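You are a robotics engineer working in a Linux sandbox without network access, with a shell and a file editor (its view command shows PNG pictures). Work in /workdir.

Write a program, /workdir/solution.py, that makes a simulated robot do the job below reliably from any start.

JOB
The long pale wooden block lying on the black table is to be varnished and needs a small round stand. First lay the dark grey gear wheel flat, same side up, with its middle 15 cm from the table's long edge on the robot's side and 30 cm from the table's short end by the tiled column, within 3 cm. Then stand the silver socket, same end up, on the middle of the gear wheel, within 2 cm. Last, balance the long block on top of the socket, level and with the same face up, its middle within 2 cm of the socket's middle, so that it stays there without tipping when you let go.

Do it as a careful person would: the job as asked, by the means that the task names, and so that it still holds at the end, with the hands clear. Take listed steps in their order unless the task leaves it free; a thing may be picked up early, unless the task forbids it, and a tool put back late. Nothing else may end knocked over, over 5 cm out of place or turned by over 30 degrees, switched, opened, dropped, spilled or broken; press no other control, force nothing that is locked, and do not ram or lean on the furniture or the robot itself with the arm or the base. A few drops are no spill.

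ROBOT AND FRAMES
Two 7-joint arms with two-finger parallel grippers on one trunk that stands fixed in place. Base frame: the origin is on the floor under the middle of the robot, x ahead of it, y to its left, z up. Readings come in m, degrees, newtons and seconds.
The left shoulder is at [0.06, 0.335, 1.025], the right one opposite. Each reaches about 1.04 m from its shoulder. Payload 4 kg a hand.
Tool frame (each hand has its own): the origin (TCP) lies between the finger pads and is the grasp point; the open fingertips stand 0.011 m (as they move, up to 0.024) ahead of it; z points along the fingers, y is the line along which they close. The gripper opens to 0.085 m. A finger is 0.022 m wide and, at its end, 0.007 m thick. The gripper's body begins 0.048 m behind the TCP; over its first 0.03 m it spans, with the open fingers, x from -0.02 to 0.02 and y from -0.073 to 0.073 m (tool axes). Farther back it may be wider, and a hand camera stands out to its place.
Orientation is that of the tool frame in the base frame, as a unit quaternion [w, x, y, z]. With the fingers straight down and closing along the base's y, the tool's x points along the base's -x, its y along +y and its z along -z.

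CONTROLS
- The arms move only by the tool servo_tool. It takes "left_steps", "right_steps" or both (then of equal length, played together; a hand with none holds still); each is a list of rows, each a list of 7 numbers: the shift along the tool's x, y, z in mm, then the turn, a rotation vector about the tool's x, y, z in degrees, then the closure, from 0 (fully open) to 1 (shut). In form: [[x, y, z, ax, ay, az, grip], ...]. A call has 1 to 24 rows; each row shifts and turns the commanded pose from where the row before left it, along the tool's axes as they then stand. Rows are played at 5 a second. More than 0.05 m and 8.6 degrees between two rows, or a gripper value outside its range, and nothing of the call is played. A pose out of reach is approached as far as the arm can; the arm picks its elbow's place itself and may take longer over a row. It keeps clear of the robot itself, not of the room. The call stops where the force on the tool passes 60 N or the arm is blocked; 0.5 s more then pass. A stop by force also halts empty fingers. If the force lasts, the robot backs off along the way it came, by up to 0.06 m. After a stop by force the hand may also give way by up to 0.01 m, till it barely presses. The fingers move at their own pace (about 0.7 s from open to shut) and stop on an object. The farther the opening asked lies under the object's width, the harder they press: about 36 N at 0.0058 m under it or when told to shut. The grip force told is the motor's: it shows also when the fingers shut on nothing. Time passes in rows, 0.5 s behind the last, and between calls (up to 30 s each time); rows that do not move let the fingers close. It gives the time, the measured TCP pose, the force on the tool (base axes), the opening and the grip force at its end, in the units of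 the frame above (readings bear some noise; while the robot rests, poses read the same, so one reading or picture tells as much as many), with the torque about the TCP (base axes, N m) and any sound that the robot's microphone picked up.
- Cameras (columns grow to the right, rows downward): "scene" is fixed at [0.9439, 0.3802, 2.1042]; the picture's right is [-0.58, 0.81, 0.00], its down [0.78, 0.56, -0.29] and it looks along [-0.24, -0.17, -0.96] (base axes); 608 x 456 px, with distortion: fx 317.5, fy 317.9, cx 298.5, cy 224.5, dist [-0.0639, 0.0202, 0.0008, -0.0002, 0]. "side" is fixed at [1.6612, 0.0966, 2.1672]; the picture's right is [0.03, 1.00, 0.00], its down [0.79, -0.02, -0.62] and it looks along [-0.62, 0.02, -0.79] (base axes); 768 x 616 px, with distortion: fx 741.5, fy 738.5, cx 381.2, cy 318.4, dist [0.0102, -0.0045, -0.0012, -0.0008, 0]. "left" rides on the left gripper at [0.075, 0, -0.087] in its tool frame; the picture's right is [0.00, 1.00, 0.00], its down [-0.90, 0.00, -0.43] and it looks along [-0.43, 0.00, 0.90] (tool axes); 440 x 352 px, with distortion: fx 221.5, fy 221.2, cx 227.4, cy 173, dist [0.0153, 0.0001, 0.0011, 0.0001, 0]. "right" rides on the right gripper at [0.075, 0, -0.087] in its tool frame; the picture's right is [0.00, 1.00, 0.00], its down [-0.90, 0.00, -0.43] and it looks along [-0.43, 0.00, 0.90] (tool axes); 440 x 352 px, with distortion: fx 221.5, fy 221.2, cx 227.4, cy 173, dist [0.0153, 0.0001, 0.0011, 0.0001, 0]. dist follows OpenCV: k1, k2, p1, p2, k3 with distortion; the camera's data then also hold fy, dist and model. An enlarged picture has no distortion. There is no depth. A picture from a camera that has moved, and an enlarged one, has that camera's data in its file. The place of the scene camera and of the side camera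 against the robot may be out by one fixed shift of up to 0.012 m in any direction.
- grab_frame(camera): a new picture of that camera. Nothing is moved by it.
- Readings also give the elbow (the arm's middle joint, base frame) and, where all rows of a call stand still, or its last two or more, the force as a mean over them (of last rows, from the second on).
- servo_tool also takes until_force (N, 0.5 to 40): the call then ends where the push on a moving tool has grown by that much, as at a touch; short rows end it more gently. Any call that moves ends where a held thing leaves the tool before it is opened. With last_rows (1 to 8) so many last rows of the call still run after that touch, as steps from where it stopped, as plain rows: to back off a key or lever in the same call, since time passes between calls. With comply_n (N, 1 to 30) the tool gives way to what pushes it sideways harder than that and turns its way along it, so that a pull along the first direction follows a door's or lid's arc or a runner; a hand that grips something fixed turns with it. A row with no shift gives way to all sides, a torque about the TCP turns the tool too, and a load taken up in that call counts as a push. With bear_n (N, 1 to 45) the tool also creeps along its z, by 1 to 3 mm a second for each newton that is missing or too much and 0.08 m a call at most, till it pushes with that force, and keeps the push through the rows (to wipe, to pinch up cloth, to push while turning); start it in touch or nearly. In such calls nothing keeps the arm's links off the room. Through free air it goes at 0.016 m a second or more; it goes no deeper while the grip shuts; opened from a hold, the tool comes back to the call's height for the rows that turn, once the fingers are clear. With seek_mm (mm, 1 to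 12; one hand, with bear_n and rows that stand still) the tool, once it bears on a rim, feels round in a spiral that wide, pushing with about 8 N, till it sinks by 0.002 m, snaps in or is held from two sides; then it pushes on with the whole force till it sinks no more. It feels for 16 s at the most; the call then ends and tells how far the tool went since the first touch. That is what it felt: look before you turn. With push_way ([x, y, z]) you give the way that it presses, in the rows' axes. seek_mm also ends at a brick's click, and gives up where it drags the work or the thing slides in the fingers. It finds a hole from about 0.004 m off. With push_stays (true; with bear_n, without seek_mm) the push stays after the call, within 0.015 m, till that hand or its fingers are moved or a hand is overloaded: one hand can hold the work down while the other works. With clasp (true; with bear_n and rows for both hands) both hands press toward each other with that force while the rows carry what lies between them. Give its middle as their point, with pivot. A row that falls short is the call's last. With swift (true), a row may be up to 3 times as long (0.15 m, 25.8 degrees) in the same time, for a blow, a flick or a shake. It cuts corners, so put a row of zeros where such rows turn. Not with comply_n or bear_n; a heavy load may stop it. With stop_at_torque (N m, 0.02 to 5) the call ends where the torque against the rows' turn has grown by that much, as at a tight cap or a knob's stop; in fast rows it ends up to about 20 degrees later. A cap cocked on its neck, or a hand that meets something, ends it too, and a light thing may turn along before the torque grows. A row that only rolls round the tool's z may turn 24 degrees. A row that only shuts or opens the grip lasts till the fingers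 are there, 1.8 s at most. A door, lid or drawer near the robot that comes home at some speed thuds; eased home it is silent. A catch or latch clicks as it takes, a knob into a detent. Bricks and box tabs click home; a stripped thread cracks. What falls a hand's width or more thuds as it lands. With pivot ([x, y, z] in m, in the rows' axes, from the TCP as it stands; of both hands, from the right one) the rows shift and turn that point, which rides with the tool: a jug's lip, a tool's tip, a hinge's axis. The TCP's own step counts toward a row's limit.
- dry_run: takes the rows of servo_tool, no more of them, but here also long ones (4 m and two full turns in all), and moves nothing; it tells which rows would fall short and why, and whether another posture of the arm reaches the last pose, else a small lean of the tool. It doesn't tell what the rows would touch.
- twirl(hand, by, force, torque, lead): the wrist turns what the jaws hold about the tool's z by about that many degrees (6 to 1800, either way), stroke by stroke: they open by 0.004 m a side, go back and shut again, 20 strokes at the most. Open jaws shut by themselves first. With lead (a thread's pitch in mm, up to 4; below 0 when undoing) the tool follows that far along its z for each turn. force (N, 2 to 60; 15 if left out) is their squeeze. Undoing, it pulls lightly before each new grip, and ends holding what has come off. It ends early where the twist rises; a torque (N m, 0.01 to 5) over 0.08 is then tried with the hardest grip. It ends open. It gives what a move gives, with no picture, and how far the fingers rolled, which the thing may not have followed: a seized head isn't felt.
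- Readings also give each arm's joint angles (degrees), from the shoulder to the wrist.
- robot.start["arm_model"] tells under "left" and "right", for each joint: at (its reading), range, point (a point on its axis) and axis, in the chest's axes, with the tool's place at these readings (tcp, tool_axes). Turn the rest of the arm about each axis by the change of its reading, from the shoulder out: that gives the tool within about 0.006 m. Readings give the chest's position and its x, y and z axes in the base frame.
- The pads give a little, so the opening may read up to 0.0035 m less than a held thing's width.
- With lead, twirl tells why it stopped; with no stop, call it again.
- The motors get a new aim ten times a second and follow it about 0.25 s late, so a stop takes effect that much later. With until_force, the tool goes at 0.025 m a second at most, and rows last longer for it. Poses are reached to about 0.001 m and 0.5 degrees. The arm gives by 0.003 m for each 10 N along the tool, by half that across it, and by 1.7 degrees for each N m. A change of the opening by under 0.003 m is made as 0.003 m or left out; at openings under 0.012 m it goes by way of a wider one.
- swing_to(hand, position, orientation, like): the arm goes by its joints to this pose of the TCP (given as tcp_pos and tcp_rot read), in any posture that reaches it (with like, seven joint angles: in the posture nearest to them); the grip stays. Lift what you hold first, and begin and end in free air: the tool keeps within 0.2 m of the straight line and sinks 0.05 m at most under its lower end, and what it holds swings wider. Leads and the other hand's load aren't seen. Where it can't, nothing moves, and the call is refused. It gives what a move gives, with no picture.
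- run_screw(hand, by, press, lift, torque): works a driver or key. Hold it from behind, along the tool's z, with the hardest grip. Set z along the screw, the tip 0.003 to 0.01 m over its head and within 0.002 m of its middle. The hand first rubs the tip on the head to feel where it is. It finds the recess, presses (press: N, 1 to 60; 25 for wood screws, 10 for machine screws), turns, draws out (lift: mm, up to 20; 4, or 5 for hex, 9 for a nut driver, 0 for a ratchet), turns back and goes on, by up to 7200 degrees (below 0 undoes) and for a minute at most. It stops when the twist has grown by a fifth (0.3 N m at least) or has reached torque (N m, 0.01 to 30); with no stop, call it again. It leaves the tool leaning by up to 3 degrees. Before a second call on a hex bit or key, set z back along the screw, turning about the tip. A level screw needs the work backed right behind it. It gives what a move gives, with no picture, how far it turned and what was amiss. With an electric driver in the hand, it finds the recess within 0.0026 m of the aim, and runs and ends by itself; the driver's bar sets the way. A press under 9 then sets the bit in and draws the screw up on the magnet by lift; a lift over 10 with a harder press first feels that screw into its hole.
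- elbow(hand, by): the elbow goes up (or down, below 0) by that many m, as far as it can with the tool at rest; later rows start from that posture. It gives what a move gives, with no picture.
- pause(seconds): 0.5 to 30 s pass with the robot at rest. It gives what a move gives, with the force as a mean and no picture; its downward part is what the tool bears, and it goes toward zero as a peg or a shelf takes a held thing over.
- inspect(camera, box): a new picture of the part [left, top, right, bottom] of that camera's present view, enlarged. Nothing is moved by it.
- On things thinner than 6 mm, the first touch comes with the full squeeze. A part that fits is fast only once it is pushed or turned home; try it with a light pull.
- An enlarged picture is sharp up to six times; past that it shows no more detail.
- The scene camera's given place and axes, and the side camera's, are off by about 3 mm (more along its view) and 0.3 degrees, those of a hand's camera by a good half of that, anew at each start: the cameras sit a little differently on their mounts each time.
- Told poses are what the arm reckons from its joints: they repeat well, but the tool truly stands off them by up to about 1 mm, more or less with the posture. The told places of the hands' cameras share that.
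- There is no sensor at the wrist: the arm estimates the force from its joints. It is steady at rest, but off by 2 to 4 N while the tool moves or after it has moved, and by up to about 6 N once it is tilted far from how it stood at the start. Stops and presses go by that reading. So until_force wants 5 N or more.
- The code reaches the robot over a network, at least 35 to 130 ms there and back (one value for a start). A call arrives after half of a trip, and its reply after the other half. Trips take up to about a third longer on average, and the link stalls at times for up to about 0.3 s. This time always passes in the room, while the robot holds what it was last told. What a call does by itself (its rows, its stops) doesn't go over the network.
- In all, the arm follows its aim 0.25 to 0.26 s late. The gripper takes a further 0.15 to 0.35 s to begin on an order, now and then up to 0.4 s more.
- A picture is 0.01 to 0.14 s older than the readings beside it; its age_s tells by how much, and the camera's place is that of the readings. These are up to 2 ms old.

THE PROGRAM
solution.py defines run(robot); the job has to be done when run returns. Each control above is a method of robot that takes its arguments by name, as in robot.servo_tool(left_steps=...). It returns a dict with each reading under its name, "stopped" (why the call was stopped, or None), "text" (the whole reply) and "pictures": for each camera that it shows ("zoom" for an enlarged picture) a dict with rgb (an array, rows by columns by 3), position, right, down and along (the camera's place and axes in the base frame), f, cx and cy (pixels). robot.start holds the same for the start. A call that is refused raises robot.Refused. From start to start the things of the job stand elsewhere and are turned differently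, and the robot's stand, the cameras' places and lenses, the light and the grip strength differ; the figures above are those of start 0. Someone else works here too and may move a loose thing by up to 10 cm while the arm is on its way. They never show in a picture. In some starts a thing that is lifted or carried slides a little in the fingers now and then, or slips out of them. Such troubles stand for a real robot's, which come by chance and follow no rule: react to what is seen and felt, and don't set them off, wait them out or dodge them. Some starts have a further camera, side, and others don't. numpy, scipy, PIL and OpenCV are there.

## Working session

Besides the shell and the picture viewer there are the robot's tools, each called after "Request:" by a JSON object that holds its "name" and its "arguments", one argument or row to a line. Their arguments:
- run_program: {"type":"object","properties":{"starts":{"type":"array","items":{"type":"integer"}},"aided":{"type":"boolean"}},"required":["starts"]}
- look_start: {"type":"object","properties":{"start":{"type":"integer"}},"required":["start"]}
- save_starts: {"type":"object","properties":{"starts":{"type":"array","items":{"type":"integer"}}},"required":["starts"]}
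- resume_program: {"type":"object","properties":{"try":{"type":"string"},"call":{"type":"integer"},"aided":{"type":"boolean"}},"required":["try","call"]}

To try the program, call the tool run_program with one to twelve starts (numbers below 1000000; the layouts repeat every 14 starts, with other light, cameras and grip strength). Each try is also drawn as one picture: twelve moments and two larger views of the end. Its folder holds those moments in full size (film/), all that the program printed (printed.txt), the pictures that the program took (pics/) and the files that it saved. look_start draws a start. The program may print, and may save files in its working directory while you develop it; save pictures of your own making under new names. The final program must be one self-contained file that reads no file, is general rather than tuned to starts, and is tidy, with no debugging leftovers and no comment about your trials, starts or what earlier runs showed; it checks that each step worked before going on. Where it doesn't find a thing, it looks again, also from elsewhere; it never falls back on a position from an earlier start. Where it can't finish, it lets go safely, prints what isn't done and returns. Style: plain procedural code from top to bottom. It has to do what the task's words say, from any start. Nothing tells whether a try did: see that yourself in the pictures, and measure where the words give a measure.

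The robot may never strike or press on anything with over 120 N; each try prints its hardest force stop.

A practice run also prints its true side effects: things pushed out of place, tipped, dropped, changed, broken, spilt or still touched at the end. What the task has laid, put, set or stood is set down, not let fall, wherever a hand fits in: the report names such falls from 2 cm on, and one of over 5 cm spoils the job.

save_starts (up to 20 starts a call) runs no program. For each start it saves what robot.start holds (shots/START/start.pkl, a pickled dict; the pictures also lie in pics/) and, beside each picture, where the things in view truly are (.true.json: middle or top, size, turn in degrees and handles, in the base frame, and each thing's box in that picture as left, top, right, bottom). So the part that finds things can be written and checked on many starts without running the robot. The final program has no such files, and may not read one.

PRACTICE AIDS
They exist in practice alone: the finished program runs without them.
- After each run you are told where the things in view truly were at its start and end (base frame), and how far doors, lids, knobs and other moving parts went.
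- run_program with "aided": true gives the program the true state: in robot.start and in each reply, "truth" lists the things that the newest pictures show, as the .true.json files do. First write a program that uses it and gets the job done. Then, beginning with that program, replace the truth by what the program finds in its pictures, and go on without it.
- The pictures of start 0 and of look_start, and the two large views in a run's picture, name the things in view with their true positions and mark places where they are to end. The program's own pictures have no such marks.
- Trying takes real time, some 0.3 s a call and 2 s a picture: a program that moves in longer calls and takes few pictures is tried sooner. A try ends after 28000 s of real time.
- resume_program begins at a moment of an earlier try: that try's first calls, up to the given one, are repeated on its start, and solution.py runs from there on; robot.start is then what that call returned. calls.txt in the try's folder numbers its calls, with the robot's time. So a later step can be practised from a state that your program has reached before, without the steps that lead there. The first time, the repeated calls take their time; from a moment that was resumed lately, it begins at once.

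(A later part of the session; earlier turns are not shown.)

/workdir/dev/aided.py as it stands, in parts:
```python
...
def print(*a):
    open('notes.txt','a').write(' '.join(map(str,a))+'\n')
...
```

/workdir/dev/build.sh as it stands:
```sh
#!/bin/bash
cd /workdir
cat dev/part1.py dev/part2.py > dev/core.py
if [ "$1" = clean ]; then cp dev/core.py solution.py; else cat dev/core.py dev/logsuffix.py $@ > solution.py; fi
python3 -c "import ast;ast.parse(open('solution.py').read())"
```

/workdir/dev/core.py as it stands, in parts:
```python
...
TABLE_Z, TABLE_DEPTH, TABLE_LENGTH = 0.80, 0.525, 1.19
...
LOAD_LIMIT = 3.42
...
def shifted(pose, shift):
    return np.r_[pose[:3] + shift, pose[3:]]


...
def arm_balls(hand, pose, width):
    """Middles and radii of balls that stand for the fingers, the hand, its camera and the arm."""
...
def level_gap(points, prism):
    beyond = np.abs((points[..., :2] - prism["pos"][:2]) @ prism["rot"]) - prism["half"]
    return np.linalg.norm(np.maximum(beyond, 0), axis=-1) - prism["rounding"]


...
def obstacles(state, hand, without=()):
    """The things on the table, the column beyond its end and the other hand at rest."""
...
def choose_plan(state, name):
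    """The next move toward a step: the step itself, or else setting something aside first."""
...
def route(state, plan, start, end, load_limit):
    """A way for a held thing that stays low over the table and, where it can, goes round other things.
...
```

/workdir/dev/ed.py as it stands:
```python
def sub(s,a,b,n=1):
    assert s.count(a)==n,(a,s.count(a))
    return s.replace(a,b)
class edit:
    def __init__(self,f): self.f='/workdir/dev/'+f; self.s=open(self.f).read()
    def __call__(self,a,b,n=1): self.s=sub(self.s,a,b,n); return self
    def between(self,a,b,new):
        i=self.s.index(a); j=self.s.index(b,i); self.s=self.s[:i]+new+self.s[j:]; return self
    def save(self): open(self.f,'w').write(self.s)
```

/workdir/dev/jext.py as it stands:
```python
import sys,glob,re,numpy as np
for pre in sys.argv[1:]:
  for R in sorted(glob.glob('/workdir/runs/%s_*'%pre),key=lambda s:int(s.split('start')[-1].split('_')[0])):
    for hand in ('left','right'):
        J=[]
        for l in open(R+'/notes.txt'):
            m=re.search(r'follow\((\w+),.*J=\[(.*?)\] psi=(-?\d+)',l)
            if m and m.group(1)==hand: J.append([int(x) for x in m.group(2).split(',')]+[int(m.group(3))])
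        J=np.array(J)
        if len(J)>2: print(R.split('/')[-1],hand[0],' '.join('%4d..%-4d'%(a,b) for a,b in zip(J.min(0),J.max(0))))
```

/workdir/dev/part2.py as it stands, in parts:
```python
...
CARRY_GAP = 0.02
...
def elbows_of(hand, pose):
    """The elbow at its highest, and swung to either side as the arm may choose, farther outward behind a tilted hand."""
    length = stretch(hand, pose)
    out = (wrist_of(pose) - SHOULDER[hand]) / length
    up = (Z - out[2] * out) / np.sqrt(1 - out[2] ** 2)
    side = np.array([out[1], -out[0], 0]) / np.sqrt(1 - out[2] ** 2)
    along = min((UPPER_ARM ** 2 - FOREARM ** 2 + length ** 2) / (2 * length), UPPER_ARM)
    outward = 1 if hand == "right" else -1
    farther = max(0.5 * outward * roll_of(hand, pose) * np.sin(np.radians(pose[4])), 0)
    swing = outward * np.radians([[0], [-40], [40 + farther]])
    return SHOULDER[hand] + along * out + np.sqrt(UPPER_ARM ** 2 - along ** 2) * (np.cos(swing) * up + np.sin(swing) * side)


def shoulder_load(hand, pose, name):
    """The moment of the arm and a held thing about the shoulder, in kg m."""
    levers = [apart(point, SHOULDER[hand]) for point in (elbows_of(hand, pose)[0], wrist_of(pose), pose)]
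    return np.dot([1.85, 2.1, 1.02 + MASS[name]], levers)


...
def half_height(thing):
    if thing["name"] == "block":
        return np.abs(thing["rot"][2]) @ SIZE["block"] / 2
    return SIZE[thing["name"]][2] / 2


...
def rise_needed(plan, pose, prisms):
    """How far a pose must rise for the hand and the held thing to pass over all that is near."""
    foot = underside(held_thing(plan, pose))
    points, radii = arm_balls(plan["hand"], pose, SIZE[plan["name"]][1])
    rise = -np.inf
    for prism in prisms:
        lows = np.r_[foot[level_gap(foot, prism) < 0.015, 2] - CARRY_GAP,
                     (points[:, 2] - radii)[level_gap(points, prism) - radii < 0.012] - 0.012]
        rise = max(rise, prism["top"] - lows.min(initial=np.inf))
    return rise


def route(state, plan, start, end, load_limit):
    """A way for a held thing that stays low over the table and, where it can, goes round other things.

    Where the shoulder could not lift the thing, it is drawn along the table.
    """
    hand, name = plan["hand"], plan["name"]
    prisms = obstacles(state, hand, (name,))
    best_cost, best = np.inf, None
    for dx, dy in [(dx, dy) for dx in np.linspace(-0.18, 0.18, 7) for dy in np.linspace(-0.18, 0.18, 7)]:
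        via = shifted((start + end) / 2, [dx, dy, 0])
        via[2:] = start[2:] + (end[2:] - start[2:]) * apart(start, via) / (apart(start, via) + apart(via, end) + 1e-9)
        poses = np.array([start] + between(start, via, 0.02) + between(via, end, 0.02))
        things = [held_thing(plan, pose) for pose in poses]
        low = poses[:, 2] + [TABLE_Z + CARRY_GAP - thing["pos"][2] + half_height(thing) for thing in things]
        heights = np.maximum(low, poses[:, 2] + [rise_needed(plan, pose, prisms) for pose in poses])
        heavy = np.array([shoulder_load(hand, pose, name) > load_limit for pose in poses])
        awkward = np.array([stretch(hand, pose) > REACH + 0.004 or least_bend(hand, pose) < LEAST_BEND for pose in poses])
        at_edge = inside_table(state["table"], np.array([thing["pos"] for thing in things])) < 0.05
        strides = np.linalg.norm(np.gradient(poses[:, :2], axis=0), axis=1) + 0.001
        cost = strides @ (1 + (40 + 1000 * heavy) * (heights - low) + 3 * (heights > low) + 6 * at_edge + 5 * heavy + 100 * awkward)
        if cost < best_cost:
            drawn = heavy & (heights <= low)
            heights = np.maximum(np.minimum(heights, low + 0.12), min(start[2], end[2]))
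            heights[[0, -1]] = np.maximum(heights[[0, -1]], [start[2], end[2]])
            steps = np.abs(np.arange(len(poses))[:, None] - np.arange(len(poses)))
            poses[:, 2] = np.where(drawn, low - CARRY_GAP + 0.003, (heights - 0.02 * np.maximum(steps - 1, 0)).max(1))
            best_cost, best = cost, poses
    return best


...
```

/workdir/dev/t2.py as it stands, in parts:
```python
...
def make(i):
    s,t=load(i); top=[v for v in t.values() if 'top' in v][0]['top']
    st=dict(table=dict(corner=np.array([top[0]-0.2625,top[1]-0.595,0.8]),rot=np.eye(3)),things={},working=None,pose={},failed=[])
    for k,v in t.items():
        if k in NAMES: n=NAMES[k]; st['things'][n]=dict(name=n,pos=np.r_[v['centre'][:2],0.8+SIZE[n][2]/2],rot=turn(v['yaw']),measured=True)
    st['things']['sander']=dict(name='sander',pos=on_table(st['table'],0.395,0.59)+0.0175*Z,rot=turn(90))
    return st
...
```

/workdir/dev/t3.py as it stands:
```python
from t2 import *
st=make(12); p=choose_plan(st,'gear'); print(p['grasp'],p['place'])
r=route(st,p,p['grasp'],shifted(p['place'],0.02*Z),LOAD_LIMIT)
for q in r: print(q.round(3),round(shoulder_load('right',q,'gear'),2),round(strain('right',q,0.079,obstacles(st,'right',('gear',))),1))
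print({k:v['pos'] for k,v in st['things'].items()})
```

```bash
cd /workdir/dev && cp part2.py part2_v4.py && cat > /tmp/e.py <<'E'
import sys; sys.path.insert(0,'/workdir/dev')
from ed import *
e=edit('part2.py')
e('''        low = poses[:, 2] + [TABLE_Z + CARRY_GAP - thing["pos"][2] + half_height(thing) for thing in things]
        heights = np.maximum(low, poses[:, 2] + [rise_needed(plan, pose, prisms) for pose in poses])
        heavy = np.array([shoulder_load(hand, pose, name) > load_limit for pose in poses])
''','''        heavy = np.array([shoulder_load(hand, pose, name) > load_limit for pose in poses])
        feet = np.array([thing["pos"][2] - half_height(thing) for thing in things])
        low = poses[:, 2] - feet + TABLE_Z + np.where(heavy, 0.003, CARRY_GAP)
        heights = np.maximum(low, poses[:, 2] + [rise_needed(plan, pose, prisms) for pose in poses])
''')
e('np.where(drawn, low - CARRY_GAP + 0.003, (heights','np.where(drawn, low, (heights')
e('np.radians([[0], [-40], [40 + farther]])','np.radians([[0], [-42], [42 + farther]])')
e.save()
E
python3 /tmp/e.py && ./build.sh && python3 t2.py > out/t2_now.txt; diff <(cut -d' ' -f1-23 out/t2_before.txt) <(cut -d' ' -f1-23 out/t2_now.txt); python3 t3.py
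```

```text
7c7
< 2 gear goal 10.9 right [0.903, -0.229, 0.821, 10.0, 35.0] [0.686, -0.129, 0.821, 60.0, 35.0] d 0.674 load 3.5 r 14 0.02 lb
---
> 2 gear goal 10.9 right [0.903, -0.229, 0.821, 10.0, 35.0] [0.686, -0.13, 0.821, -20.0, 35.0] d 0.674 load 3.5 r 15 0.02 lb
17c17
< 5 socket goal 7.1 right [0.866, -0.038, 0.83, 20.0, 35.0] [0.682, -0.084, 0.856, 60.0, 35.0] d 0.684 load 3.19 r 12 0.046 lb
---
> 5 socket goal 7.2 right [0.866, -0.038, 0.83, 20.0, 35.0] [0.68, -0.079, 0.856, -10.0, 35.0] d 0.684 load 3.19 r 11 0.046 lb
22c22
< 7 gear goal 3.8 right [0.635, -0.345, 0.82, -20.0, 15.0] [0.636, -0.13, 0.82, 10.0, 15.0] d 0.509 load 2.5 r 13 0.02 lb
---
> 7 gear goal 4.1 right [0.635, -0.345, 0.82, -20.0, 15.0] [0.636, -0.13, 0.82, 10.0, 15.0] d 0.509 load 2.5 r 13 0.02 lb
25c25
< 8 gear goal 2.6 right [0.757, -0.223, 0.819, -10.0, 10.0] [0.636, -0.08, 0.819, 0.0, 10.0] d 0.663 load 3.19 r 11 0.02 lb
---
> 8 gear goal 2.7 right [0.757, -0.223, 0.819, -10.0, 10.0] [0.636, -0.08, 0.819, 0.0, 10.0] d 0.663 load 3.19 r 11 0.02 lb
31c31
< 10 gear goal 17.5 right [0.941, -0.314, 0.821, 0.0, 40.0] [0.635, -0.131, 0.821, -30.0, 40.0] d 0.683 load 3.59 r 20 0.02 lb
---
> 10 gear goal 17.6 right [0.941, -0.314, 0.821, 0.0, 40.0] [0.635, -0.131, 0.821, -30.0, 40.0] d 0.683 load 3.59 r 20 0.02 lb
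37c37
< 12 gear goal 24.6 right [0.887, -0.126, 0.821, -30.0, 45.0] [0.587, 0.07, 0.821, -10.0, 45.0] d 0.713 load 3.64 r 22 0.02 lb
---
> 12 gear goal 24.7 right [0.887, -0.126, 0.821, -30.0, 45.0] [0.587, 0.07, 0.821, -10.0, 45.0] d 0.713 load 3.64 r 22 0.02 lb
[  0.887  -0.126   0.821 -30.     45.   ] [  0.587   0.07    0.821 -10.     45.   ]
[  0.887  -0.126   0.824 -30.     45.   ] 3.64 6.0
[  0.869  -0.119   0.832 -29.017  45.   ] 3.56 5.1
[  0.851  -0.113   0.841 -28.033  45.   ] 3.48 5.2
[  0.833  -0.106   0.841 -27.05   45.   ] 3.41 5.7
[  0.815  -0.1     0.841 -26.067  45.   ] 3.34 6.2
[  0.797  -0.093   0.841 -25.083  45.   ] 3.27 inf
[  0.779  -0.087   0.841 -24.1    45.   ] 3.2 inf
[  0.761  -0.08    0.841 -23.116  45.   ] 3.14 inf
[  0.743  -0.073   0.841 -22.133  45.   ] 3.07 inf
[  0.725  -0.067   0.841 -21.15   45.   ] 3.01 inf
[  0.707  -0.06    0.841 -20.166  45.   ] 2.94 inf
[  0.689  -0.054   0.841 -19.183  45.   ] 2.88 inf
[  0.671  -0.047   0.841 -18.2    45.   ] 2.82 6.7
[  0.653  -0.041   0.841 -17.216  45.   ] 2.77 6.1
[  0.635  -0.034   0.841 -16.233  45.   ] 2.71 5.6
[  0.617  -0.028   0.841 -15.249  45.   ] 2.66 5.1
[  0.612  -0.012   0.841 -14.375  45.   ] 2.68 4.1
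[  0.607   0.005   0.841 -13.5    45.   ] 2.71 3.8
[  0.602   0.021   0.841 -12.625  45.   ] 2.73 3.6
[  0.597   0.037   0.841 -11.75   45.   ] 2.76 3.4
[  0.592   0.054   0.841 -10.875  45.   ] 2.79 3.3
[  0.587   0.07    0.841 -10.     45.   ] 2.82 3.2
{'gear': array([ 0.886, -0.125,  0.813]), 'socket': array([ 0.862, -0.01 ,  0.819]), 'block': array([0.701, 0.207, 0.825]), 'sander': array([0.831, 0.36 , 0.818])}
```

```bash
cd /workdir/dev && cat > t4.py <<'E'
from t2 import *
st=make(12); p=choose_plan(st,'gear'); print(p['grasp'],p['place'])
r=route(st,p,p['grasp'],shifted(p['place'],0.02*Z),LOAD_LIMIT)
pr=obstacles(st,'right',('gear',))
for q in r[:12]:
    q=q.copy(); q[2]=0.824
    pts,rad=arm_balls('right',q,0.079)
    out=[]
    for prism in pr:
        gaps=np.hypot(np.maximum(level_gap(pts,prism),0),np.maximum(pts[:,2]-prism['top'],0))-rad
        out.append('%.3f(%d) %.3f'%(gaps.min(),gaps.argmin(),rise_needed(p,q,[prism])))
    print(q.round(3),round(shoulder_load('right',q,'gear'),2),out[0],out[3])
E
python3 t4.py; grep -h "follow(right, route" /workdir/runs/018_start{124,138}/notes.txt | cut -c1-330 | head
```

```text
[  0.887  -0.126   0.821 -30.     45.   ] [  0.587   0.07    0.821 -10.     45.   ]
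[  0.887  -0.126   0.824 -30.     45.   ] 3.64 0.022(6) -0.004 0.055(26) -inf
[  0.869  -0.119   0.824 -29.017  45.   ] 3.56 0.015(6) 0.008 0.042(26) -inf
[  0.851  -0.113   0.824 -28.033  45.   ] 3.49 0.014(6) 0.008 0.033(26) -inf
[  0.833  -0.106   0.824 -27.05   45.   ] 3.42 0.017(11) 0.008 0.027(26) -inf
[  0.815  -0.1     0.824 -26.067  45.   ] 3.35 0.023(14) -inf 0.022(26) -inf
[  0.797  -0.093   0.824 -25.083  45.   ] 3.28 0.034(14) -inf 0.019(26) -inf
[  0.779  -0.087   0.824 -24.1    45.   ] 3.21 0.045(12) -inf 0.017(26) -inf
[  0.761  -0.08    0.824 -23.116  45.   ] 3.15 0.057(12) -inf 0.016(26) -inf
[  0.743  -0.073   0.824 -22.133  45.   ] 3.08 0.072(12) -inf 0.016(26) -inf
[  0.725  -0.067   0.824 -21.15   45.   ] 3.02 0.089(12) -inf 0.017(26) -inf
[  0.707  -0.06    0.824 -20.166  45.   ] 2.96 0.106(12) -inf 0.019(26) -inf
[  0.689  -0.054   0.824 -19.183  45.   ] 2.9 0.124(12) -inf 0.022(26) -inf
  45.0     - follow(right, route25 [0.8891 -0.1271 0.8242 -29.7 45.2]..[0.5902 0.0748 0.8412 -10. 45.] zmax 0.841 zmin 0.824, 0.0210, 0.0025) = stopped in row 13 (right hand): the held thing left the tool at [0.8145 -0.1012 0.8503 -26.1 45.9] w=0.0000 gf=25.1 F=[-1.7, 3.5, 7.7] J=[33, 62, 7, 58, 49, 44, -89] psi=-4 lb=37 [0.0s]
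  73.4     - follow(right, route18 [0.8414 -0.1144 0.8241 -30.3 30.1]..[0.5899 0.075 0.8411 0. 30.] zmax 0.841 zmin 0.824, 0.0210, 0.0025) = stopped in row 21 (right hand): the held thing left the tool at [0.6433 0.0093 0.8404 -8.4 30.] w=0.0032 gf=1.9 F=[-1.6, 1.1, 2.1] J=[41, 48, 2, 80, 36, 37, -75] psi=-0 lb=32 [0.0s]
  51.5     - follow(right, route16 [0.7971 -0.0827 0.8241 -30.3 30.1]..[0.5884 0.0743 0.8411 0. 30.] zmax 0.841 zmin 0.824, 0.0210, 0.0025) = stopped in row 22 (right hand): the held thing left the tool at [0.5962 0.0585 0.8426 -1.7186 30.1] w=0.0288 gf=3.1 F=[0.2, -0.4, 2.4] J=[38, 48, -13, 83, 53, 40, -86] psi=11 lb=30 [0.0s]
```

```bash
cd /workdir/dev && cat > /tmp/e.py <<'E'
import sys; sys.path.insert(0,'/workdir/dev')
from ed import *
e=edit('part2.py')
e('''        lows = np.r_[foot[level_gap(foot, prism) < 0.015, 2] - CARRY_GAP,
                     (points[:, 2] - radii)[level_gap(points, prism) - radii < 0.012] - 0.012]
''','''        overlap = (radii + 0.012) ** 2 - np.maximum(level_gap(points, prism), 0) ** 2
        lows = np.r_[foot[level_gap(foot, prism) < 0.015, 2] - CARRY_GAP, points[overlap > 0, 2] - np.sqrt(overlap[overlap > 0])]
''')
e.save()
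E
python3 /tmp/e.py && ./build.sh && python3 t2.py > out/t2_now.txt; diff <(cut -d' ' -f1-23 out/t2_before.txt) <(cut -d' ' -f1-23 out/t2_now.txt) | grep '>' ; python3 t3.py
```

```text
> 2 gear goal 10.9 right [0.903, -0.229, 0.821, 10.0, 35.0] [0.686, -0.13, 0.821, -20.0, 35.0] d 0.674 load 3.5 r 15 0.02 lb
> 5 socket goal 7.2 right [0.866, -0.038, 0.83, 20.0, 35.0] [0.68, -0.079, 0.856, -10.0, 35.0] d 0.684 load 3.19 r 11 0.046 lb
> 7 gear goal 4.1 right [0.635, -0.345, 0.82, -20.0, 15.0] [0.636, -0.13, 0.82, 10.0, 15.0] d 0.509 load 2.5 r 13 0.02 lb
> 8 gear goal 2.7 right [0.757, -0.223, 0.819, -10.0, 10.0] [0.636, -0.08, 0.819, 0.0, 10.0] d 0.663 load 3.19 r 11 0.02 lb
> 8 socket goal 25.3 right [0.983, -0.043, 0.827, 10.0, 55.0] [0.63, -0.076, 0.853, -40.0, 55.0] d 0.718 load 3.46 r 21 0.046 lb
> 10 gear goal 17.6 right [0.941, -0.314, 0.821, 0.0, 40.0] [0.635, -0.131, 0.821, -30.0, 40.0] d 0.683 load 3.59 r 20 0.02 lb
> 11 block goal 11.3 left [0.763, 0.122, 0.838, -85.0, 20.0] [0.635, -0.129, 0.902, -50.0, 20.0] d 0.709 load 3.28 r 18 0.084 lb
> 12 gear goal 24.7 right [0.887, -0.126, 0.821, -30.0, 45.0] [0.587, 0.07, 0.821, -10.0, 45.0] d 0.713 load 3.64 r 22 0.02 lb
> 13 socket goal 5.4 left [0.797, -0.023, 0.831, -30.0, 30.0] [0.681, -0.177, 0.857, -40.0, 30.0] d 0.67 load 3.09 r 13 0.046 lb
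> 13 block goal 5.9 right [0.636, 0.066, 0.837, 88.0, 15.0] [0.684, -0.181, 0.901, 30.0, 15.0] d 0.666 load 3.08 r 17 0.084 lb
[  0.887  -0.126   0.821 -30.     45.   ] [  0.587   0.07    0.821 -10.     45.   ]
[  0.887  -0.126   0.824 -30.     45.   ] 3.64 6.0
[  0.869  -0.119   0.824 -29.017  45.   ] 3.56 5.8
[  0.851  -0.113   0.824 -28.033  45.   ] 3.49 5.9
[  0.833  -0.106   0.841 -27.05   45.   ] 3.41 5.7
[  0.815  -0.1     0.841 -26.067  45.   ] 3.34 6.2
[  0.797  -0.093   0.841 -25.083  45.   ] 3.27 inf
[  0.779  -0.087   0.841 -24.1    45.   ] 3.2 inf
[  0.761  -0.08    0.841 -23.116  45.   ] 3.14 inf
[  0.743  -0.073   0.841 -22.133  45.   ] 3.07 inf
[  0.725  -0.067   0.841 -21.15   45.   ] 3.01 inf
[  0.707  -0.06    0.841 -20.166  45.   ] 2.94 inf
[  0.689  -0.054   0.841 -19.183  45.   ] 2.88 inf
[  0.671  -0.047   0.841 -18.2    45.   ] 2.82 6.7
[  0.653  -0.041   0.841 -17.216  45.   ] 2.77 6.1
[  0.635  -0.034   0.841 -16.233  45.   ] 2.71 5.6
[  0.617  -0.028   0.841 -15.249  45.   ] 2.66 5.1
[  0.612  -0.012   0.841 -14.375  45.   ] 2.68 4.1
[  0.607   0.005   0.841 -13.5    45.   ] 2.71 3.8
[  0.602   0.021   0.841 -12.625  45.   ] 2.73 3.6
[  0.597   0.037   0.841 -11.75   45.   ] 2.76 3.4
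[  0.592   0.054   0.841 -10.875  45.   ] 2.79 3.3
[  0.587   0.07    0.841 -10.     45.   ] 2.82 3.2
{'gear': array([ 0.886, -0.125,  0.813]), 'socket': array([ 0.862, -0.01 ,  0.819]), 'block': array([0.701, 0.207, 0.825]), 'sander': array([0.831, 0.36 , 0.818])}
```

Request:
{"name": "run_program", "arguments": {
  "starts": [143,144,145,146,147,148,149,150,151,152,153,154]
}}

```text
start 143: the program ran to its end; ended at 204 s after 125 calls; force stops 0; side effects: none; picture: runs/020_start143/film.png
truly, at the start (base frame, m): gear wheel middle [0.834, -0.059, 0.811], turned -41.0 degrees; far black table top top [0.797, 0.165, 0.8], turned 0.0 degrees; socket middle [0.801, 0.059, 0.819], turned 146.0 degrees; wooden block middle [0.661, 0.167, 0.825], turned 88.0 degrees
truly, at the end (base frame, m): gear wheel middle [0.684, -0.127, 0.811], turned -20.0 degrees; far black table top top [0.797, 0.165, 0.8], turned 0.0 degrees; socket middle [0.684, -0.127, 0.845], turned 135.0 degrees; wooden block middle [0.685, -0.125, 0.889], turned 140.0 degrees
Done: the gear wheel laid at its place
Done: the socket stood on the gear wheel
Done: the long block balanced on the socket

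start 144: the program ran to its end; ended at 170 s after 104 calls; force stops 0; side effects: none; picture: runs/020_start144/film.png
truly, at the start (base frame, m): gear wheel middle [0.87, -0.444, 0.811], turned 177.0 degrees; far black table top top [0.797, 0.115, 0.8], turned 0.0 degrees; socket middle [0.982, -0.002, 0.819], turned 69.0 degrees; wooden block middle [0.588, -0.013, 0.825], turned 88.0 degrees
truly, at the end (base frame, m): gear wheel middle [0.687, -0.178, 0.811], turned 166.0 degrees; far black table top top [0.797, 0.115, 0.8], turned 0.0 degrees; socket middle [0.687, -0.178, 0.845], turned 25.0 degrees; wooden block middle [0.688, -0.176, 0.889], turned 40.0 degrees
Done: the gear wheel laid at its place
Done: the socket stood on the gear wheel
Done: the long block balanced on the socket

start 145: the program ran to its end; ended at 170 s after 115 calls; force stops 0; side effects: none; picture: runs/020_start145/film.png
truly, at the start (base frame, m): gear wheel middle [0.7, -0.01, 0.811], turned -93.0 degrees; far black table top top [0.797, 0.215, 0.8], turned 0.0 degrees; socket middle [0.87, -0.036, 0.819], turned -140.0 degrees; wooden block middle [0.563, 0.202, 0.825], turned 88.0 degrees
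truly, at the end (base frame, m): gear wheel middle [0.686, -0.076, 0.811], turned -103.0 degrees; far black table top top [0.797, 0.215, 0.8], turned 0.0 degrees; socket middle [0.685, -0.078, 0.845], turned 150.0 degrees; wooden block middle [0.685, -0.078, 0.889], turned 41.0 degrees
Done: the gear wheel laid at its place
Done: the socket stood on the gear wheel
Done: the long block balanced on the socket

start 146: the program ran to its end; ended at 147 s after 94 calls; force stops 0; side effects: none; picture: runs/020_start146/film.png
truly, at the start (base frame, m): gear wheel middle [0.751, 0.001, 0.811], turned 22.0 degrees; far black table top top [0.748, 0.215, 0.8], turned 0.0 degrees; socket middle [0.962, -0.112, 0.819], turned 34.0 degrees; wooden block middle [0.646, 0.212, 0.825], turned 88.0 degrees
truly, at the end (base frame, m): gear wheel middle [0.64, -0.077, 0.811], turned 24.0 degrees; far black table top top [0.748, 0.215, 0.8], turned 0.0 degrees; socket middle [0.64, -0.075, 0.845], turned 4.0 degrees; wooden block middle [0.64, -0.074, 0.889], turned 140.0 degrees
Done: the gear wheel laid at its place
Done: the socket stood on the gear wheel
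Done: the long block balanced on the socket

start 147: the program ran to its end; ended at 147 s after 98 calls; force stops 0; side effects: none; picture: runs/020_start147/film.png
truly, at the start (base frame, m): gear wheel middle [0.635, -0.345, 0.811], turned 55.0 degrees; far black table top top [0.747, 0.165, 0.8], turned 0.0 degrees; socket middle [0.785, -0.134, 0.819], turned 76.0 degrees; wooden block middle [0.662, 0.099, 0.825], turned 88.0 degrees
truly, at the end (base frame, m): gear wheel middle [0.638, -0.127, 0.811], turned 85.0 degrees; far black table top top [0.747, 0.165, 0.8], turned 0.0 degrees; socket middle [0.638, -0.126, 0.845], turned 76.0 degrees; wooden block middle [0.637, -0.126, 0.889], turned 140.0 degrees
Done: the gear wheel laid at its place
Done: the socket stood on the gear wheel
Done: the long block balanced on the socket

start 148: the program ran to its end; ended at 192 s after 134 calls; force stops 0; side effects: none; picture: runs/020_start148/film.png
truly, at the start (base frame, m): gear wheel middle [0.757, -0.223, 0.811], turned -87.0 degrees; far black table top top [0.747, 0.215, 0.8], turned 0.0 degrees; socket middle [0.99, -0.042, 0.819], turned -28.0 degrees; wooden block middle [0.542, 0.104, 0.825], turned 88.0 degrees
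truly, at the end (base frame, m): gear wheel middle [0.634, -0.079, 0.811], turned -87.0 degrees; far black table top top [0.747, 0.215, 0.8], turned 0.0 degrees; socket middle [0.634, -0.08, 0.845], turned -65.0 degrees; wooden block middle [0.635, -0.08, 0.889], turned 50.0 degrees
Done: the gear wheel laid at its place
Done: the socket stood on the gear wheel
Done: the long block balanced on the socket

start 149: the program ran to its end; ended at 153 s after 100 calls; force stops 0; side effects: none; picture: runs/020_start149/film.png
truly, at the start (base frame, m): gear wheel middle [0.911, -0.222, 0.811], turned 16.0 degrees; far black table top top [0.797, 0.215, 0.8], turned 0.0 degrees; socket middle [0.953, 0.031, 0.819], turned 157.0 degrees; wooden block middle [0.736, 0.237, 0.825], turned 88.0 degrees
truly, at the end (base frame, m): gear wheel middle [0.687, -0.075, 0.811], turned -14.0 degrees; far black table top top [0.797, 0.215, 0.8], turned 0.0 degrees; socket middle [0.687, -0.073, 0.845], turned -179.0 degrees; wooden block middle [0.69, -0.073, 0.889], turned 138.0 degrees
Done: the gear wheel laid at its place
Done: the socket stood on the gear wheel
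Done: the long block balanced on the socket

start 150: the program ran to its end; ended at 218 s after 148 calls; force stops 0; side effects: none; picture: runs/020_start150/film.png
truly, at the start (base frame, m): gear wheel middle [0.94, -0.314, 0.811], turned 33.0 degrees; far black table top top [0.747, 0.165, 0.8], turned 0.0 degrees; socket middle [0.629, -0.232, 0.819], turned -139.0 degrees; wooden block middle [0.528, 0.034, 0.825], turned 88.0 degrees
truly, at the end (base frame, m): gear wheel middle [0.633, -0.122, 0.811], turned 4.0 degrees; far black table top top [0.747, 0.165, 0.8], turned 0.0 degrees; socket middle [0.633, -0.122, 0.845], turned -160.0 degrees; wooden block middle [0.633, -0.121, 0.889], turned 39.0 degrees
Done: the gear wheel laid at its place
Done: the socket stood on the gear wheel
Done: the long block balanced on the socket

start 151: the program ran to its end; ended at 139 s after 93 calls; force stops 0; side effects: none; picture: runs/020_start151/film.png
truly, at the start (base frame, m): gear wheel middle [0.545, -0.17, 0.811], turned -155.0 degrees; far black table top top [0.747, 0.165, 0.8], turned 0.0 degrees; socket middle [0.755, -0.093, 0.819], turned 120.0 degrees; wooden block middle [0.763, 0.121, 0.825], turned 88.0 degrees
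truly, at the end (base frame, m): gear wheel middle [0.638, -0.126, 0.811], turned -155.0 degrees; far black table top top [0.747, 0.165, 0.8], turned 0.0 degrees; socket middle [0.637, -0.126, 0.845], turned 110.0 degrees; wooden block middle [0.639, -0.123, 0.889], turned 129.0 degrees
Done: the gear wheel laid at its place
Done: the socket stood on the gear wheel
Done: the long block balanced on the socket

start 152: the program ran to its end; ended at 182 s after 125 calls; force stops 0; side effects: none; picture: runs/020_start152/film.png
truly, at the start (base frame, m): gear wheel middle [0.886, -0.125, 0.811], turned -76.0 degrees; far black table top top [0.698, 0.365, 0.8], turned 0.0 degrees; socket middle [0.862, -0.01, 0.819], turned -156.0 degrees; wooden block middle [0.701, 0.207, 0.825], turned 88.0 degrees
truly, at the end (base frame, m): gear wheel middle [0.588, 0.075, 0.811], turned -57.0 degrees; far black table top top [0.698, 0.365, 0.8], turned 0.0 degrees; socket middle [0.59, 0.076, 0.845], turned -157.0 degrees; wooden block middle [0.592, 0.076, 0.889], turned 130.0 degrees
Done: the gear wheel laid at its place
Done: the socket stood on the gear wheel
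Done: the long block balanced on the socket

start 153: the program ran to its end; ended at 142 s after 93 calls; force stops 0; side effects: none; picture: runs/020_start153/film.png
truly, at the start (base frame, m): gear wheel middle [0.847, -0.181, 0.811], turned -73.0 degrees; far black table top top [0.797, 0.115, 0.8], turned 0.0 degrees; socket middle [0.801, -0.025, 0.819], turned -32.0 degrees; wooden block middle [0.636, 0.067, 0.825], turned 88.0 degrees
truly, at the end (base frame, m): gear wheel middle [0.687, -0.177, 0.811], turned -93.0 degrees; far black table top top [0.797, 0.115, 0.8], turned 0.0 degrees; socket middle [0.687, -0.179, 0.845], turned -43.0 degrees; wooden block middle [0.686, -0.18, 0.889], turned 30.0 degrees
Done: the gear wheel laid at its place
Done: the socket stood on the gear wheel
Done: the long block balanced on the socket

start 154: the program ran to its end; ended at 137 s after 93 calls; force stops 0; side effects: none; picture: runs/020_start154/film.png
truly, at the start (base frame, m): gear wheel middle [0.594, -0.307, 0.811], turned -53.0 degrees; far black table top top [0.797, 0.165, 0.8], turned 0.0 degrees; socket middle [0.789, 0.084, 0.819], turned 107.0 degrees; wooden block middle [0.582, 0.233, 0.825], turned 88.0 degrees
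truly, at the end (base frame, m): gear wheel middle [0.686, -0.128, 0.811], turned -43.0 degrees; far black table top top [0.797, 0.165, 0.8], turned 0.0 degrees; socket middle [0.687, -0.127, 0.845], turned 97.0 degrees; wooden block middle [0.685, -0.127, 0.889], turned 30.0 degrees
Done: the gear wheel laid at its place
Done: the socket stood on the gear wheel
Done: the long block balanced on the socket
```

```bash
cd /workdir && python3 dev/chk.py 020; python3 dev/jext.py 020
```

```text
020_start143 37.1 close_in!|left gear |54.6 SLIP|57.7 set_down!|left gear |left socket |left block 
020_start144 right gear |left socket |right block 
020_start145 right gear |right socket |69.0 SLIP|75.0 line_up!|right socket |right block 
020_start146 left gear |right socket |left block 
020_start147 right gear |right socket |left block 
020_start148 right gear |41.6 SLIP|45.3 set_down!|45.3 SLIP|right gear |right socket |100.9 SLIP|102.0 line_up!|right socket |right block 
020_start149 right gear |left socket |left block 
020_start150 right gear |87.3 close_in!|right socket |right block |143.0 SLIP|145.1 line_up!|right block |165.6 SLIP|170.0 line_up!|right block 
020_start151 right gear |right socket |left block 
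020_start152 right gear |left socket |89.3 SLIP|95.0 line_up!|left socket |left block 
020_start153 right gear |left socket |right block 
020_start154 right gear |left socket |right block 
020_start143 l  -46..52      4..68    -46..24     44..100   -12..19     29..85    -49..91    -19..10  
020_start143 r  -33..8       6..61    -36..-30    52..98      3..37     42..77    -19..-2      5..28  
020_start144 l  -49..16      5..85    -77..-10    28..99      1..30     11..85    -14..62    -77..-1  
020_start144 r  -10..44      4..63    -27..28     31..100    -2..17     23..99    -50..50    -17..22  
020_start145 l  -46..-18     5..10    -46..-6     88..99      0..8      76..84    -13..12    -10..-1  
020_start145 r  -12..50      4..68    -28..15     42..99      0..27     31..86    -68..43    -10..25  
020_start146 l  -46..34      4..59    -47..16     32..99     -2..19     30..92    -20..82    -15..2   
020_start146 r  -26..64      4..76    -35..32     32..99      0..45     23..76   -104..-5    -23..23  
020_start147 l  -46..36      4..57    -46..12     30..100    -1..9      60..88    -14..71    -25..1   
020_start147 r   -8..48      5..58    -14..37     56..100    -6..13     28..85    -16..5      -8..10  
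020_start148 l  -47..-23     6..11    -47..-12    88..98      1..8      76..84    -14..11    -11..-2  
020_start148 r  -30..63      5..82    -38..25     25..99      1..51     20..103  -109..37    -21..27  
020_start149 l  -46..80      4..75    -46..53     28..100    -5..17     16..96    -70..82    -25..42  
020_start149 r  -25..46      4..70    -34..15     43..99      0..34     31..76    -82..-5    -11..26  
020_start150 l  -46..-21     5..10    -46..-10    88..98      1..8      76..84    -13..11    -10..-2  
020_start150 r   -6..76      4..69    -23..58     40..100    -9..19     22..94    -64..39    -39..20  
020_start151 l  -46..32      5..71    -46..8      23..99     -1..8      54..91    -13..73    -28..1   
020_start151 r  -42..15      4..60    -52..-2     50..99      0..13     37..86    -35..9       0..18  
020_start152 l  -46..21      5..68    -46..-7     29..99      0..32     20..104   -14..70    -33..-1  
020_start152 r   14..73      4..76    -22..26     31..100    -2..45     29..93   -105..-33   -20..14  
020_start153 l  -47..33      4..63    -47..2      51..99      0..18     34..84    -13..12    -16..0   
020_start153 r  -37..29      4..64    -48..11     34..100    -8..12     25..87    -39..58     -6..17  
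020_start154 l  -46..32      5..58    -46..0      54..99      0..20     38..85    -18..11    -14..0   
020_start154 r  -22..28      5..68    -43..-15    40..99      1..20     30..82    -19..40      2..39  
```

View /workdir/runs/020_start152/film.png

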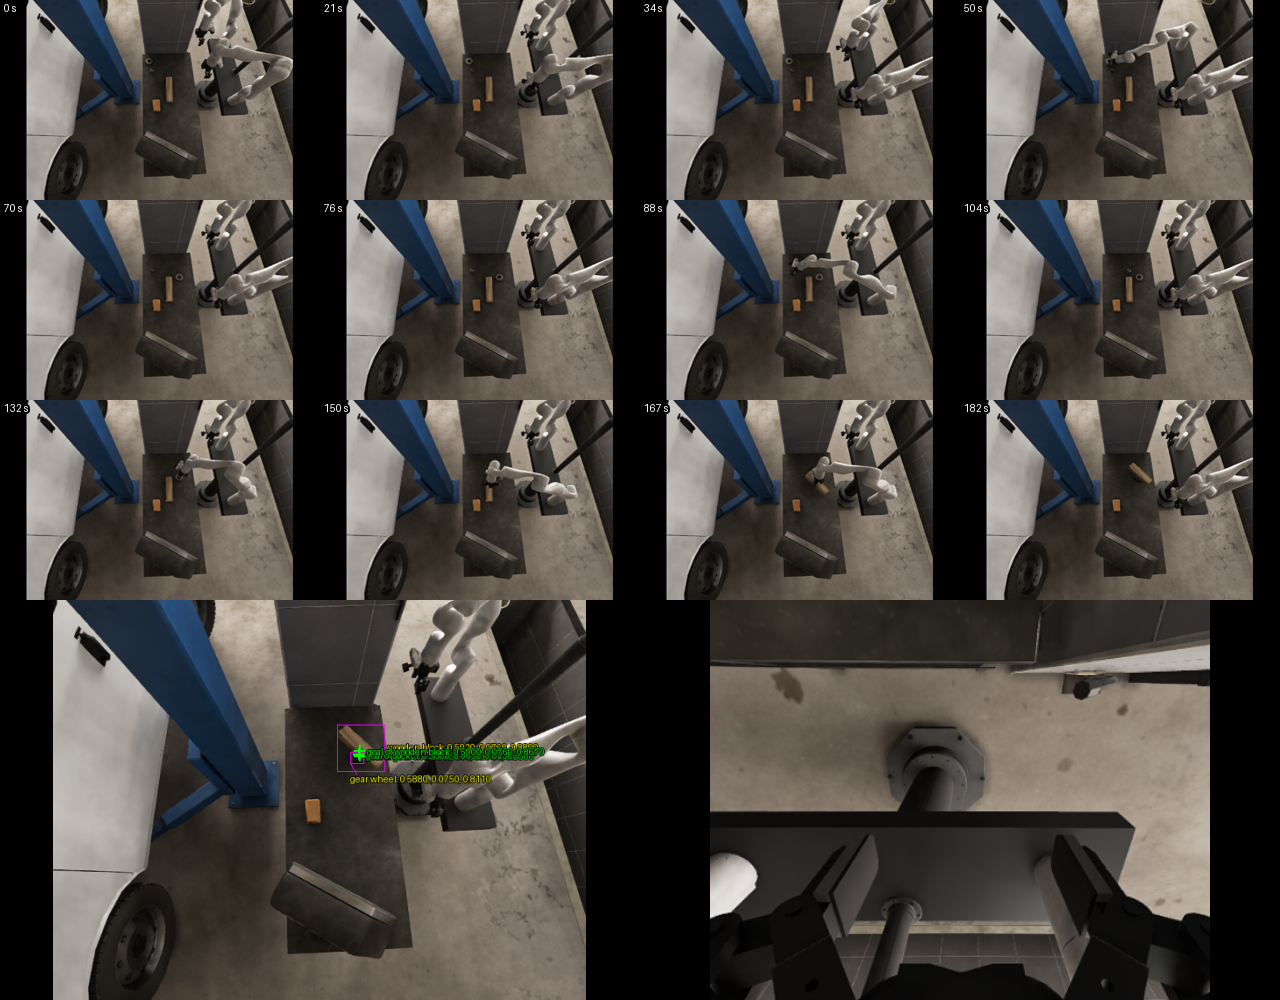

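```bash
cd /workdir && cp dev/part1.py dev/part1_v5.py && cp dev/part2.py dev/part2_v5.py && dev/build.sh dev/exp5.py && echo ok
```

```text
ok
```

Request:
{"name": "run_program", "arguments": {
  "starts": [128,135,137,140,131,133]
}}

```text
start 128: the program ran to its end; ended at 1162 s after 734 calls; force stops 0; side effects: socket x14 tipped; picture: runs/021_start128/film.png
truly, at the start (base frame, m): gear wheel middle [0.902, -0.229, 0.811], turned -15.0 degrees; far black table top top [0.798, 0.165, 0.8], turned 0.0 degrees; socket middle [0.803, 0.097, 0.819], turned 46.0 degrees; wooden block middle [0.625, 0.215, 0.825], turned 88.0 degrees
truly, at the end (base frame, m): 
Done: the gear wheel laid at its place
Not done: the socket stood on the gear wheel
Not done: the long block balanced on the socket

start 135: the program ran to its end; ended at 263 s after 170 calls; force stops 0; side effects: none; picture: runs/021_start135/film.png
truly, at the start (base frame, m): gear wheel middle [0.911, -0.222, 0.811], turned 16.0 degrees; far black table top top [0.797, 0.215, 0.8], turned 0.0 degrees; socket middle [0.953, 0.031, 0.819], turned 157.0 degrees; wooden block middle [0.736, 0.237, 0.825], turned 88.0 degrees
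truly, at the end (base frame, m): gear wheel middle [0.69, -0.076, 0.811], turned -14.0 degrees; far black table top top [0.797, 0.215, 0.8], turned 0.0 degrees; socket middle [0.69, -0.075, 0.845], turned -168.0 degrees; wooden block middle [0.689, -0.075, 0.889], turned 140.0 degrees
Done: the gear wheel laid at its place
Done: the socket stood on the gear wheel
Done: the long block balanced on the socket

start 137: the program ran to its end; ended at 169 s after 113 calls; force stops 0; side effects: none; picture: runs/021_start137/film.png
truly, at the start (base frame, m): gear wheel middle [0.545, -0.17, 0.811], turned -155.0 degrees; far black table top top [0.748, 0.165, 0.8], turned 0.0 degrees; socket middle [0.755, -0.093, 0.819], turned 120.0 degrees; wooden block middle [0.763, 0.121, 0.825], turned 88.0 degrees
truly, at the end (base frame, m): gear wheel middle [0.635, -0.127, 0.811], turned -155.0 degrees; far black table top top [0.748, 0.165, 0.8], turned 0.0 degrees; socket middle [0.635, -0.126, 0.845], turned 61.0 degrees; wooden block middle [0.637, -0.125, 0.889], turned 128.0 degrees
Done: the gear wheel laid at its place
Done: the socket stood on the gear wheel
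Done: the long block balanced on the socket

start 140: the program ran to its end; ended at 167 s after 109 calls; force stops 0; side effects: none; picture: runs/021_start140/film.png
truly, at the start (base frame, m): gear wheel middle [0.594, -0.307, 0.811], turned -53.0 degrees; far black table top top [0.797, 0.165, 0.8], turned 0.0 degrees; socket middle [0.789, 0.084, 0.819], turned 107.0 degrees; wooden block middle [0.582, 0.233, 0.825], turned 88.0 degrees
truly, at the end (base frame, m): gear wheel middle [0.687, -0.127, 0.811], turned -43.0 degrees; far black table top top [0.797, 0.165, 0.8], turned 0.0 degrees; socket middle [0.687, -0.129, 0.845], turned 107.0 degrees; wooden block middle [0.689, -0.128, 0.889], turned 30.0 degrees
Done: the gear wheel laid at its place
Done: the socket stood on the gear wheel
Done: the long block balanced on the socket

start 131: the program ran to its end; ended at 664 s after 449 calls; force stops 0; side effects: socket x14 tipped; headlamp was pushed out of place; picture: runs/021_start131/film.png
truly, at the start (base frame, m): gear wheel middle [0.7, -0.01, 0.811], turned -93.0 degrees; far black table top top [0.797, 0.215, 0.8], turned 0.0 degrees; socket middle [0.87, -0.036, 0.819], turned -140.0 degrees; wooden block middle [0.563, 0.202, 0.825], turned 88.0 degrees
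truly, at the end (base frame, m): gear wheel middle [0.688, -0.077, 0.811], turned -103.0 degrees; far black table top top [0.797, 0.215, 0.8], turned 0.0 degrees; socket middle [0.856, 0.079, 0.819], turned 124.0 degrees; wooden block middle [0.563, 0.202, 0.825], turned 88.0 degrees
Done: the gear wheel laid at its place
Not done: the socket stood on the gear wheel
Not done: the long block balanced on the socket

start 133: the program ran to its end; ended at 174 s after 114 calls; force stops 0; side effects: none; picture: runs/021_start133/film.png
truly, at the start (base frame, m): gear wheel middle [0.635, -0.345, 0.811], turned 55.0 degrees; far black table top top [0.748, 0.165, 0.8], turned 0.0 degrees; socket middle [0.785, -0.134, 0.819], turned 76.0 degrees; wooden block middle [0.662, 0.099, 0.825], turned 88.0 degrees
truly, at the end (base frame, m): gear wheel middle [0.639, -0.127, 0.811], turned 95.0 degrees; far black table top top [0.748, 0.165, 0.8], turned 0.0 degrees; socket middle [0.64, -0.127, 0.845], turned 74.0 degrees; wooden block middle [0.641, -0.127, 0.889], turned 140.0 degrees
Done: the gear wheel laid at its place
Done: the socket stood on the gear wheel
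Done: the long block balanced on the socket
```

```bash
cd /workdir && python3 dev/chk.py 021 | cut -c1-900; grep -n "TIP" runs/021_*/notes.txt | cut -c1-200
```

```text
021_start128 45.6 close_in!|right gear |left socket |95.2 SLIP|101.4 REACH|158.6 REACH|158.6 pick_up!|177.0 lost!|177.0 pick_up!|237.0 close_in!|241.4 REACH|241.4 pick_up!|290.6 lost!|290.6 pick_up!|321.3 close_in!|332.0 lost!|332.0 pick_up!|389.5 lost!|389.5 pick_up!|430.8 close_in!|475.0 lost!|475.0 pick_up!|523.1 close_in!|534.1 lost!|534.1 pick_up!|563.3 lost!|563.3 pick_up!|577.9 lost!|577.9 pick_up!|582.3 search|640.4 close_in!|644.7 close_in!|649.0 close_in!|653.3 close_in!|653.3 pick_up!|661.3 search|701.3 close_in!|709.4 close_in!|713.5 close_in!|718.9 REACH|718.9 pick_up!|723.9 search|796.5 lost!|796.5 pick_up!|801.9 search|838.0 lost!|838.0 pick_up!|843.3 search|937.2 pick_up!|942.9 search|963.9 lost!|963.9 pick_up!|970.1 search|1069.8 pick_up!|1075.1 search|1124.3 close_in!|1156.5 pick_up!
021_start131 right gear |right socket |103.6 REACH|103.6 pick_up!|137.6 REACH|137.6 pick_up!|170.9 REACH|170.9 pick_up!|204.7 REACH|204.7 pick_up!|240.0 REACH|240.0 pick_up!|273.4 REACH|273.4 pick_up!|309.2 REACH|309.2 pick_up!|343.8 REACH|343.8 pick_up!|379.9 REACH|379.9 pick_up!|right socket SPARE|417.2 set_down!|422.1 set_down!|right socket SPARE|475.1 SLIP|480.3 set_down!|right socket SPARE|519.5 SLIP|524.1 set_down!|left socket SPARE|570.7 set_down!|576.0 set_down!|592.2 lost!|592.2 pick_up!|608.5 lost!|608.5 pick_up!|613.9 search|625.1 lost!|625.1 pick_up!|630.6 search|642.3 lost!|642.3 pick_up!|648.1 search|659.0 lost!|659.0 pick_up!
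021_start133 right gear |right socket |74.5 SLIP|84.6 REACH|right socket |left block 
021_start135 right gear |left socket |132.6 REACH|132.6 pick_up!|left socket SPARE|right socket |left block 
021_start137 right gear |right socket |right socket |left block 
021_start140 right gear |left socket |71.1 SLIP|77.0 REACH|left socket |right block 
runs/021_start128/notes.txt:134:  95.2 TIP [0.632 -0.007 0.836 47.7 -30.]
runs/021_start131/notes.txt:102:  69.1 TIP [0.6459 -0.1682 0.836 -52. -20.]
runs/021_start133/notes.txt:106:  74.5 TIP [0.6441 -0.252 0.836 -43.1 -35.]
runs/021_start135/notes.txt:112:  84.0 TIP [0.6626 0.0247 0.836 63.1 -10.]
runs/021_start137/notes.txt:102:  74.0 TIP [0.5862 -0.0297 0.836 -57.5 -40.]
runs/021_start140/notes.txt:104:  71.1 TIP [0.6687 -0.0055 0.836 65.7 -30.]
```

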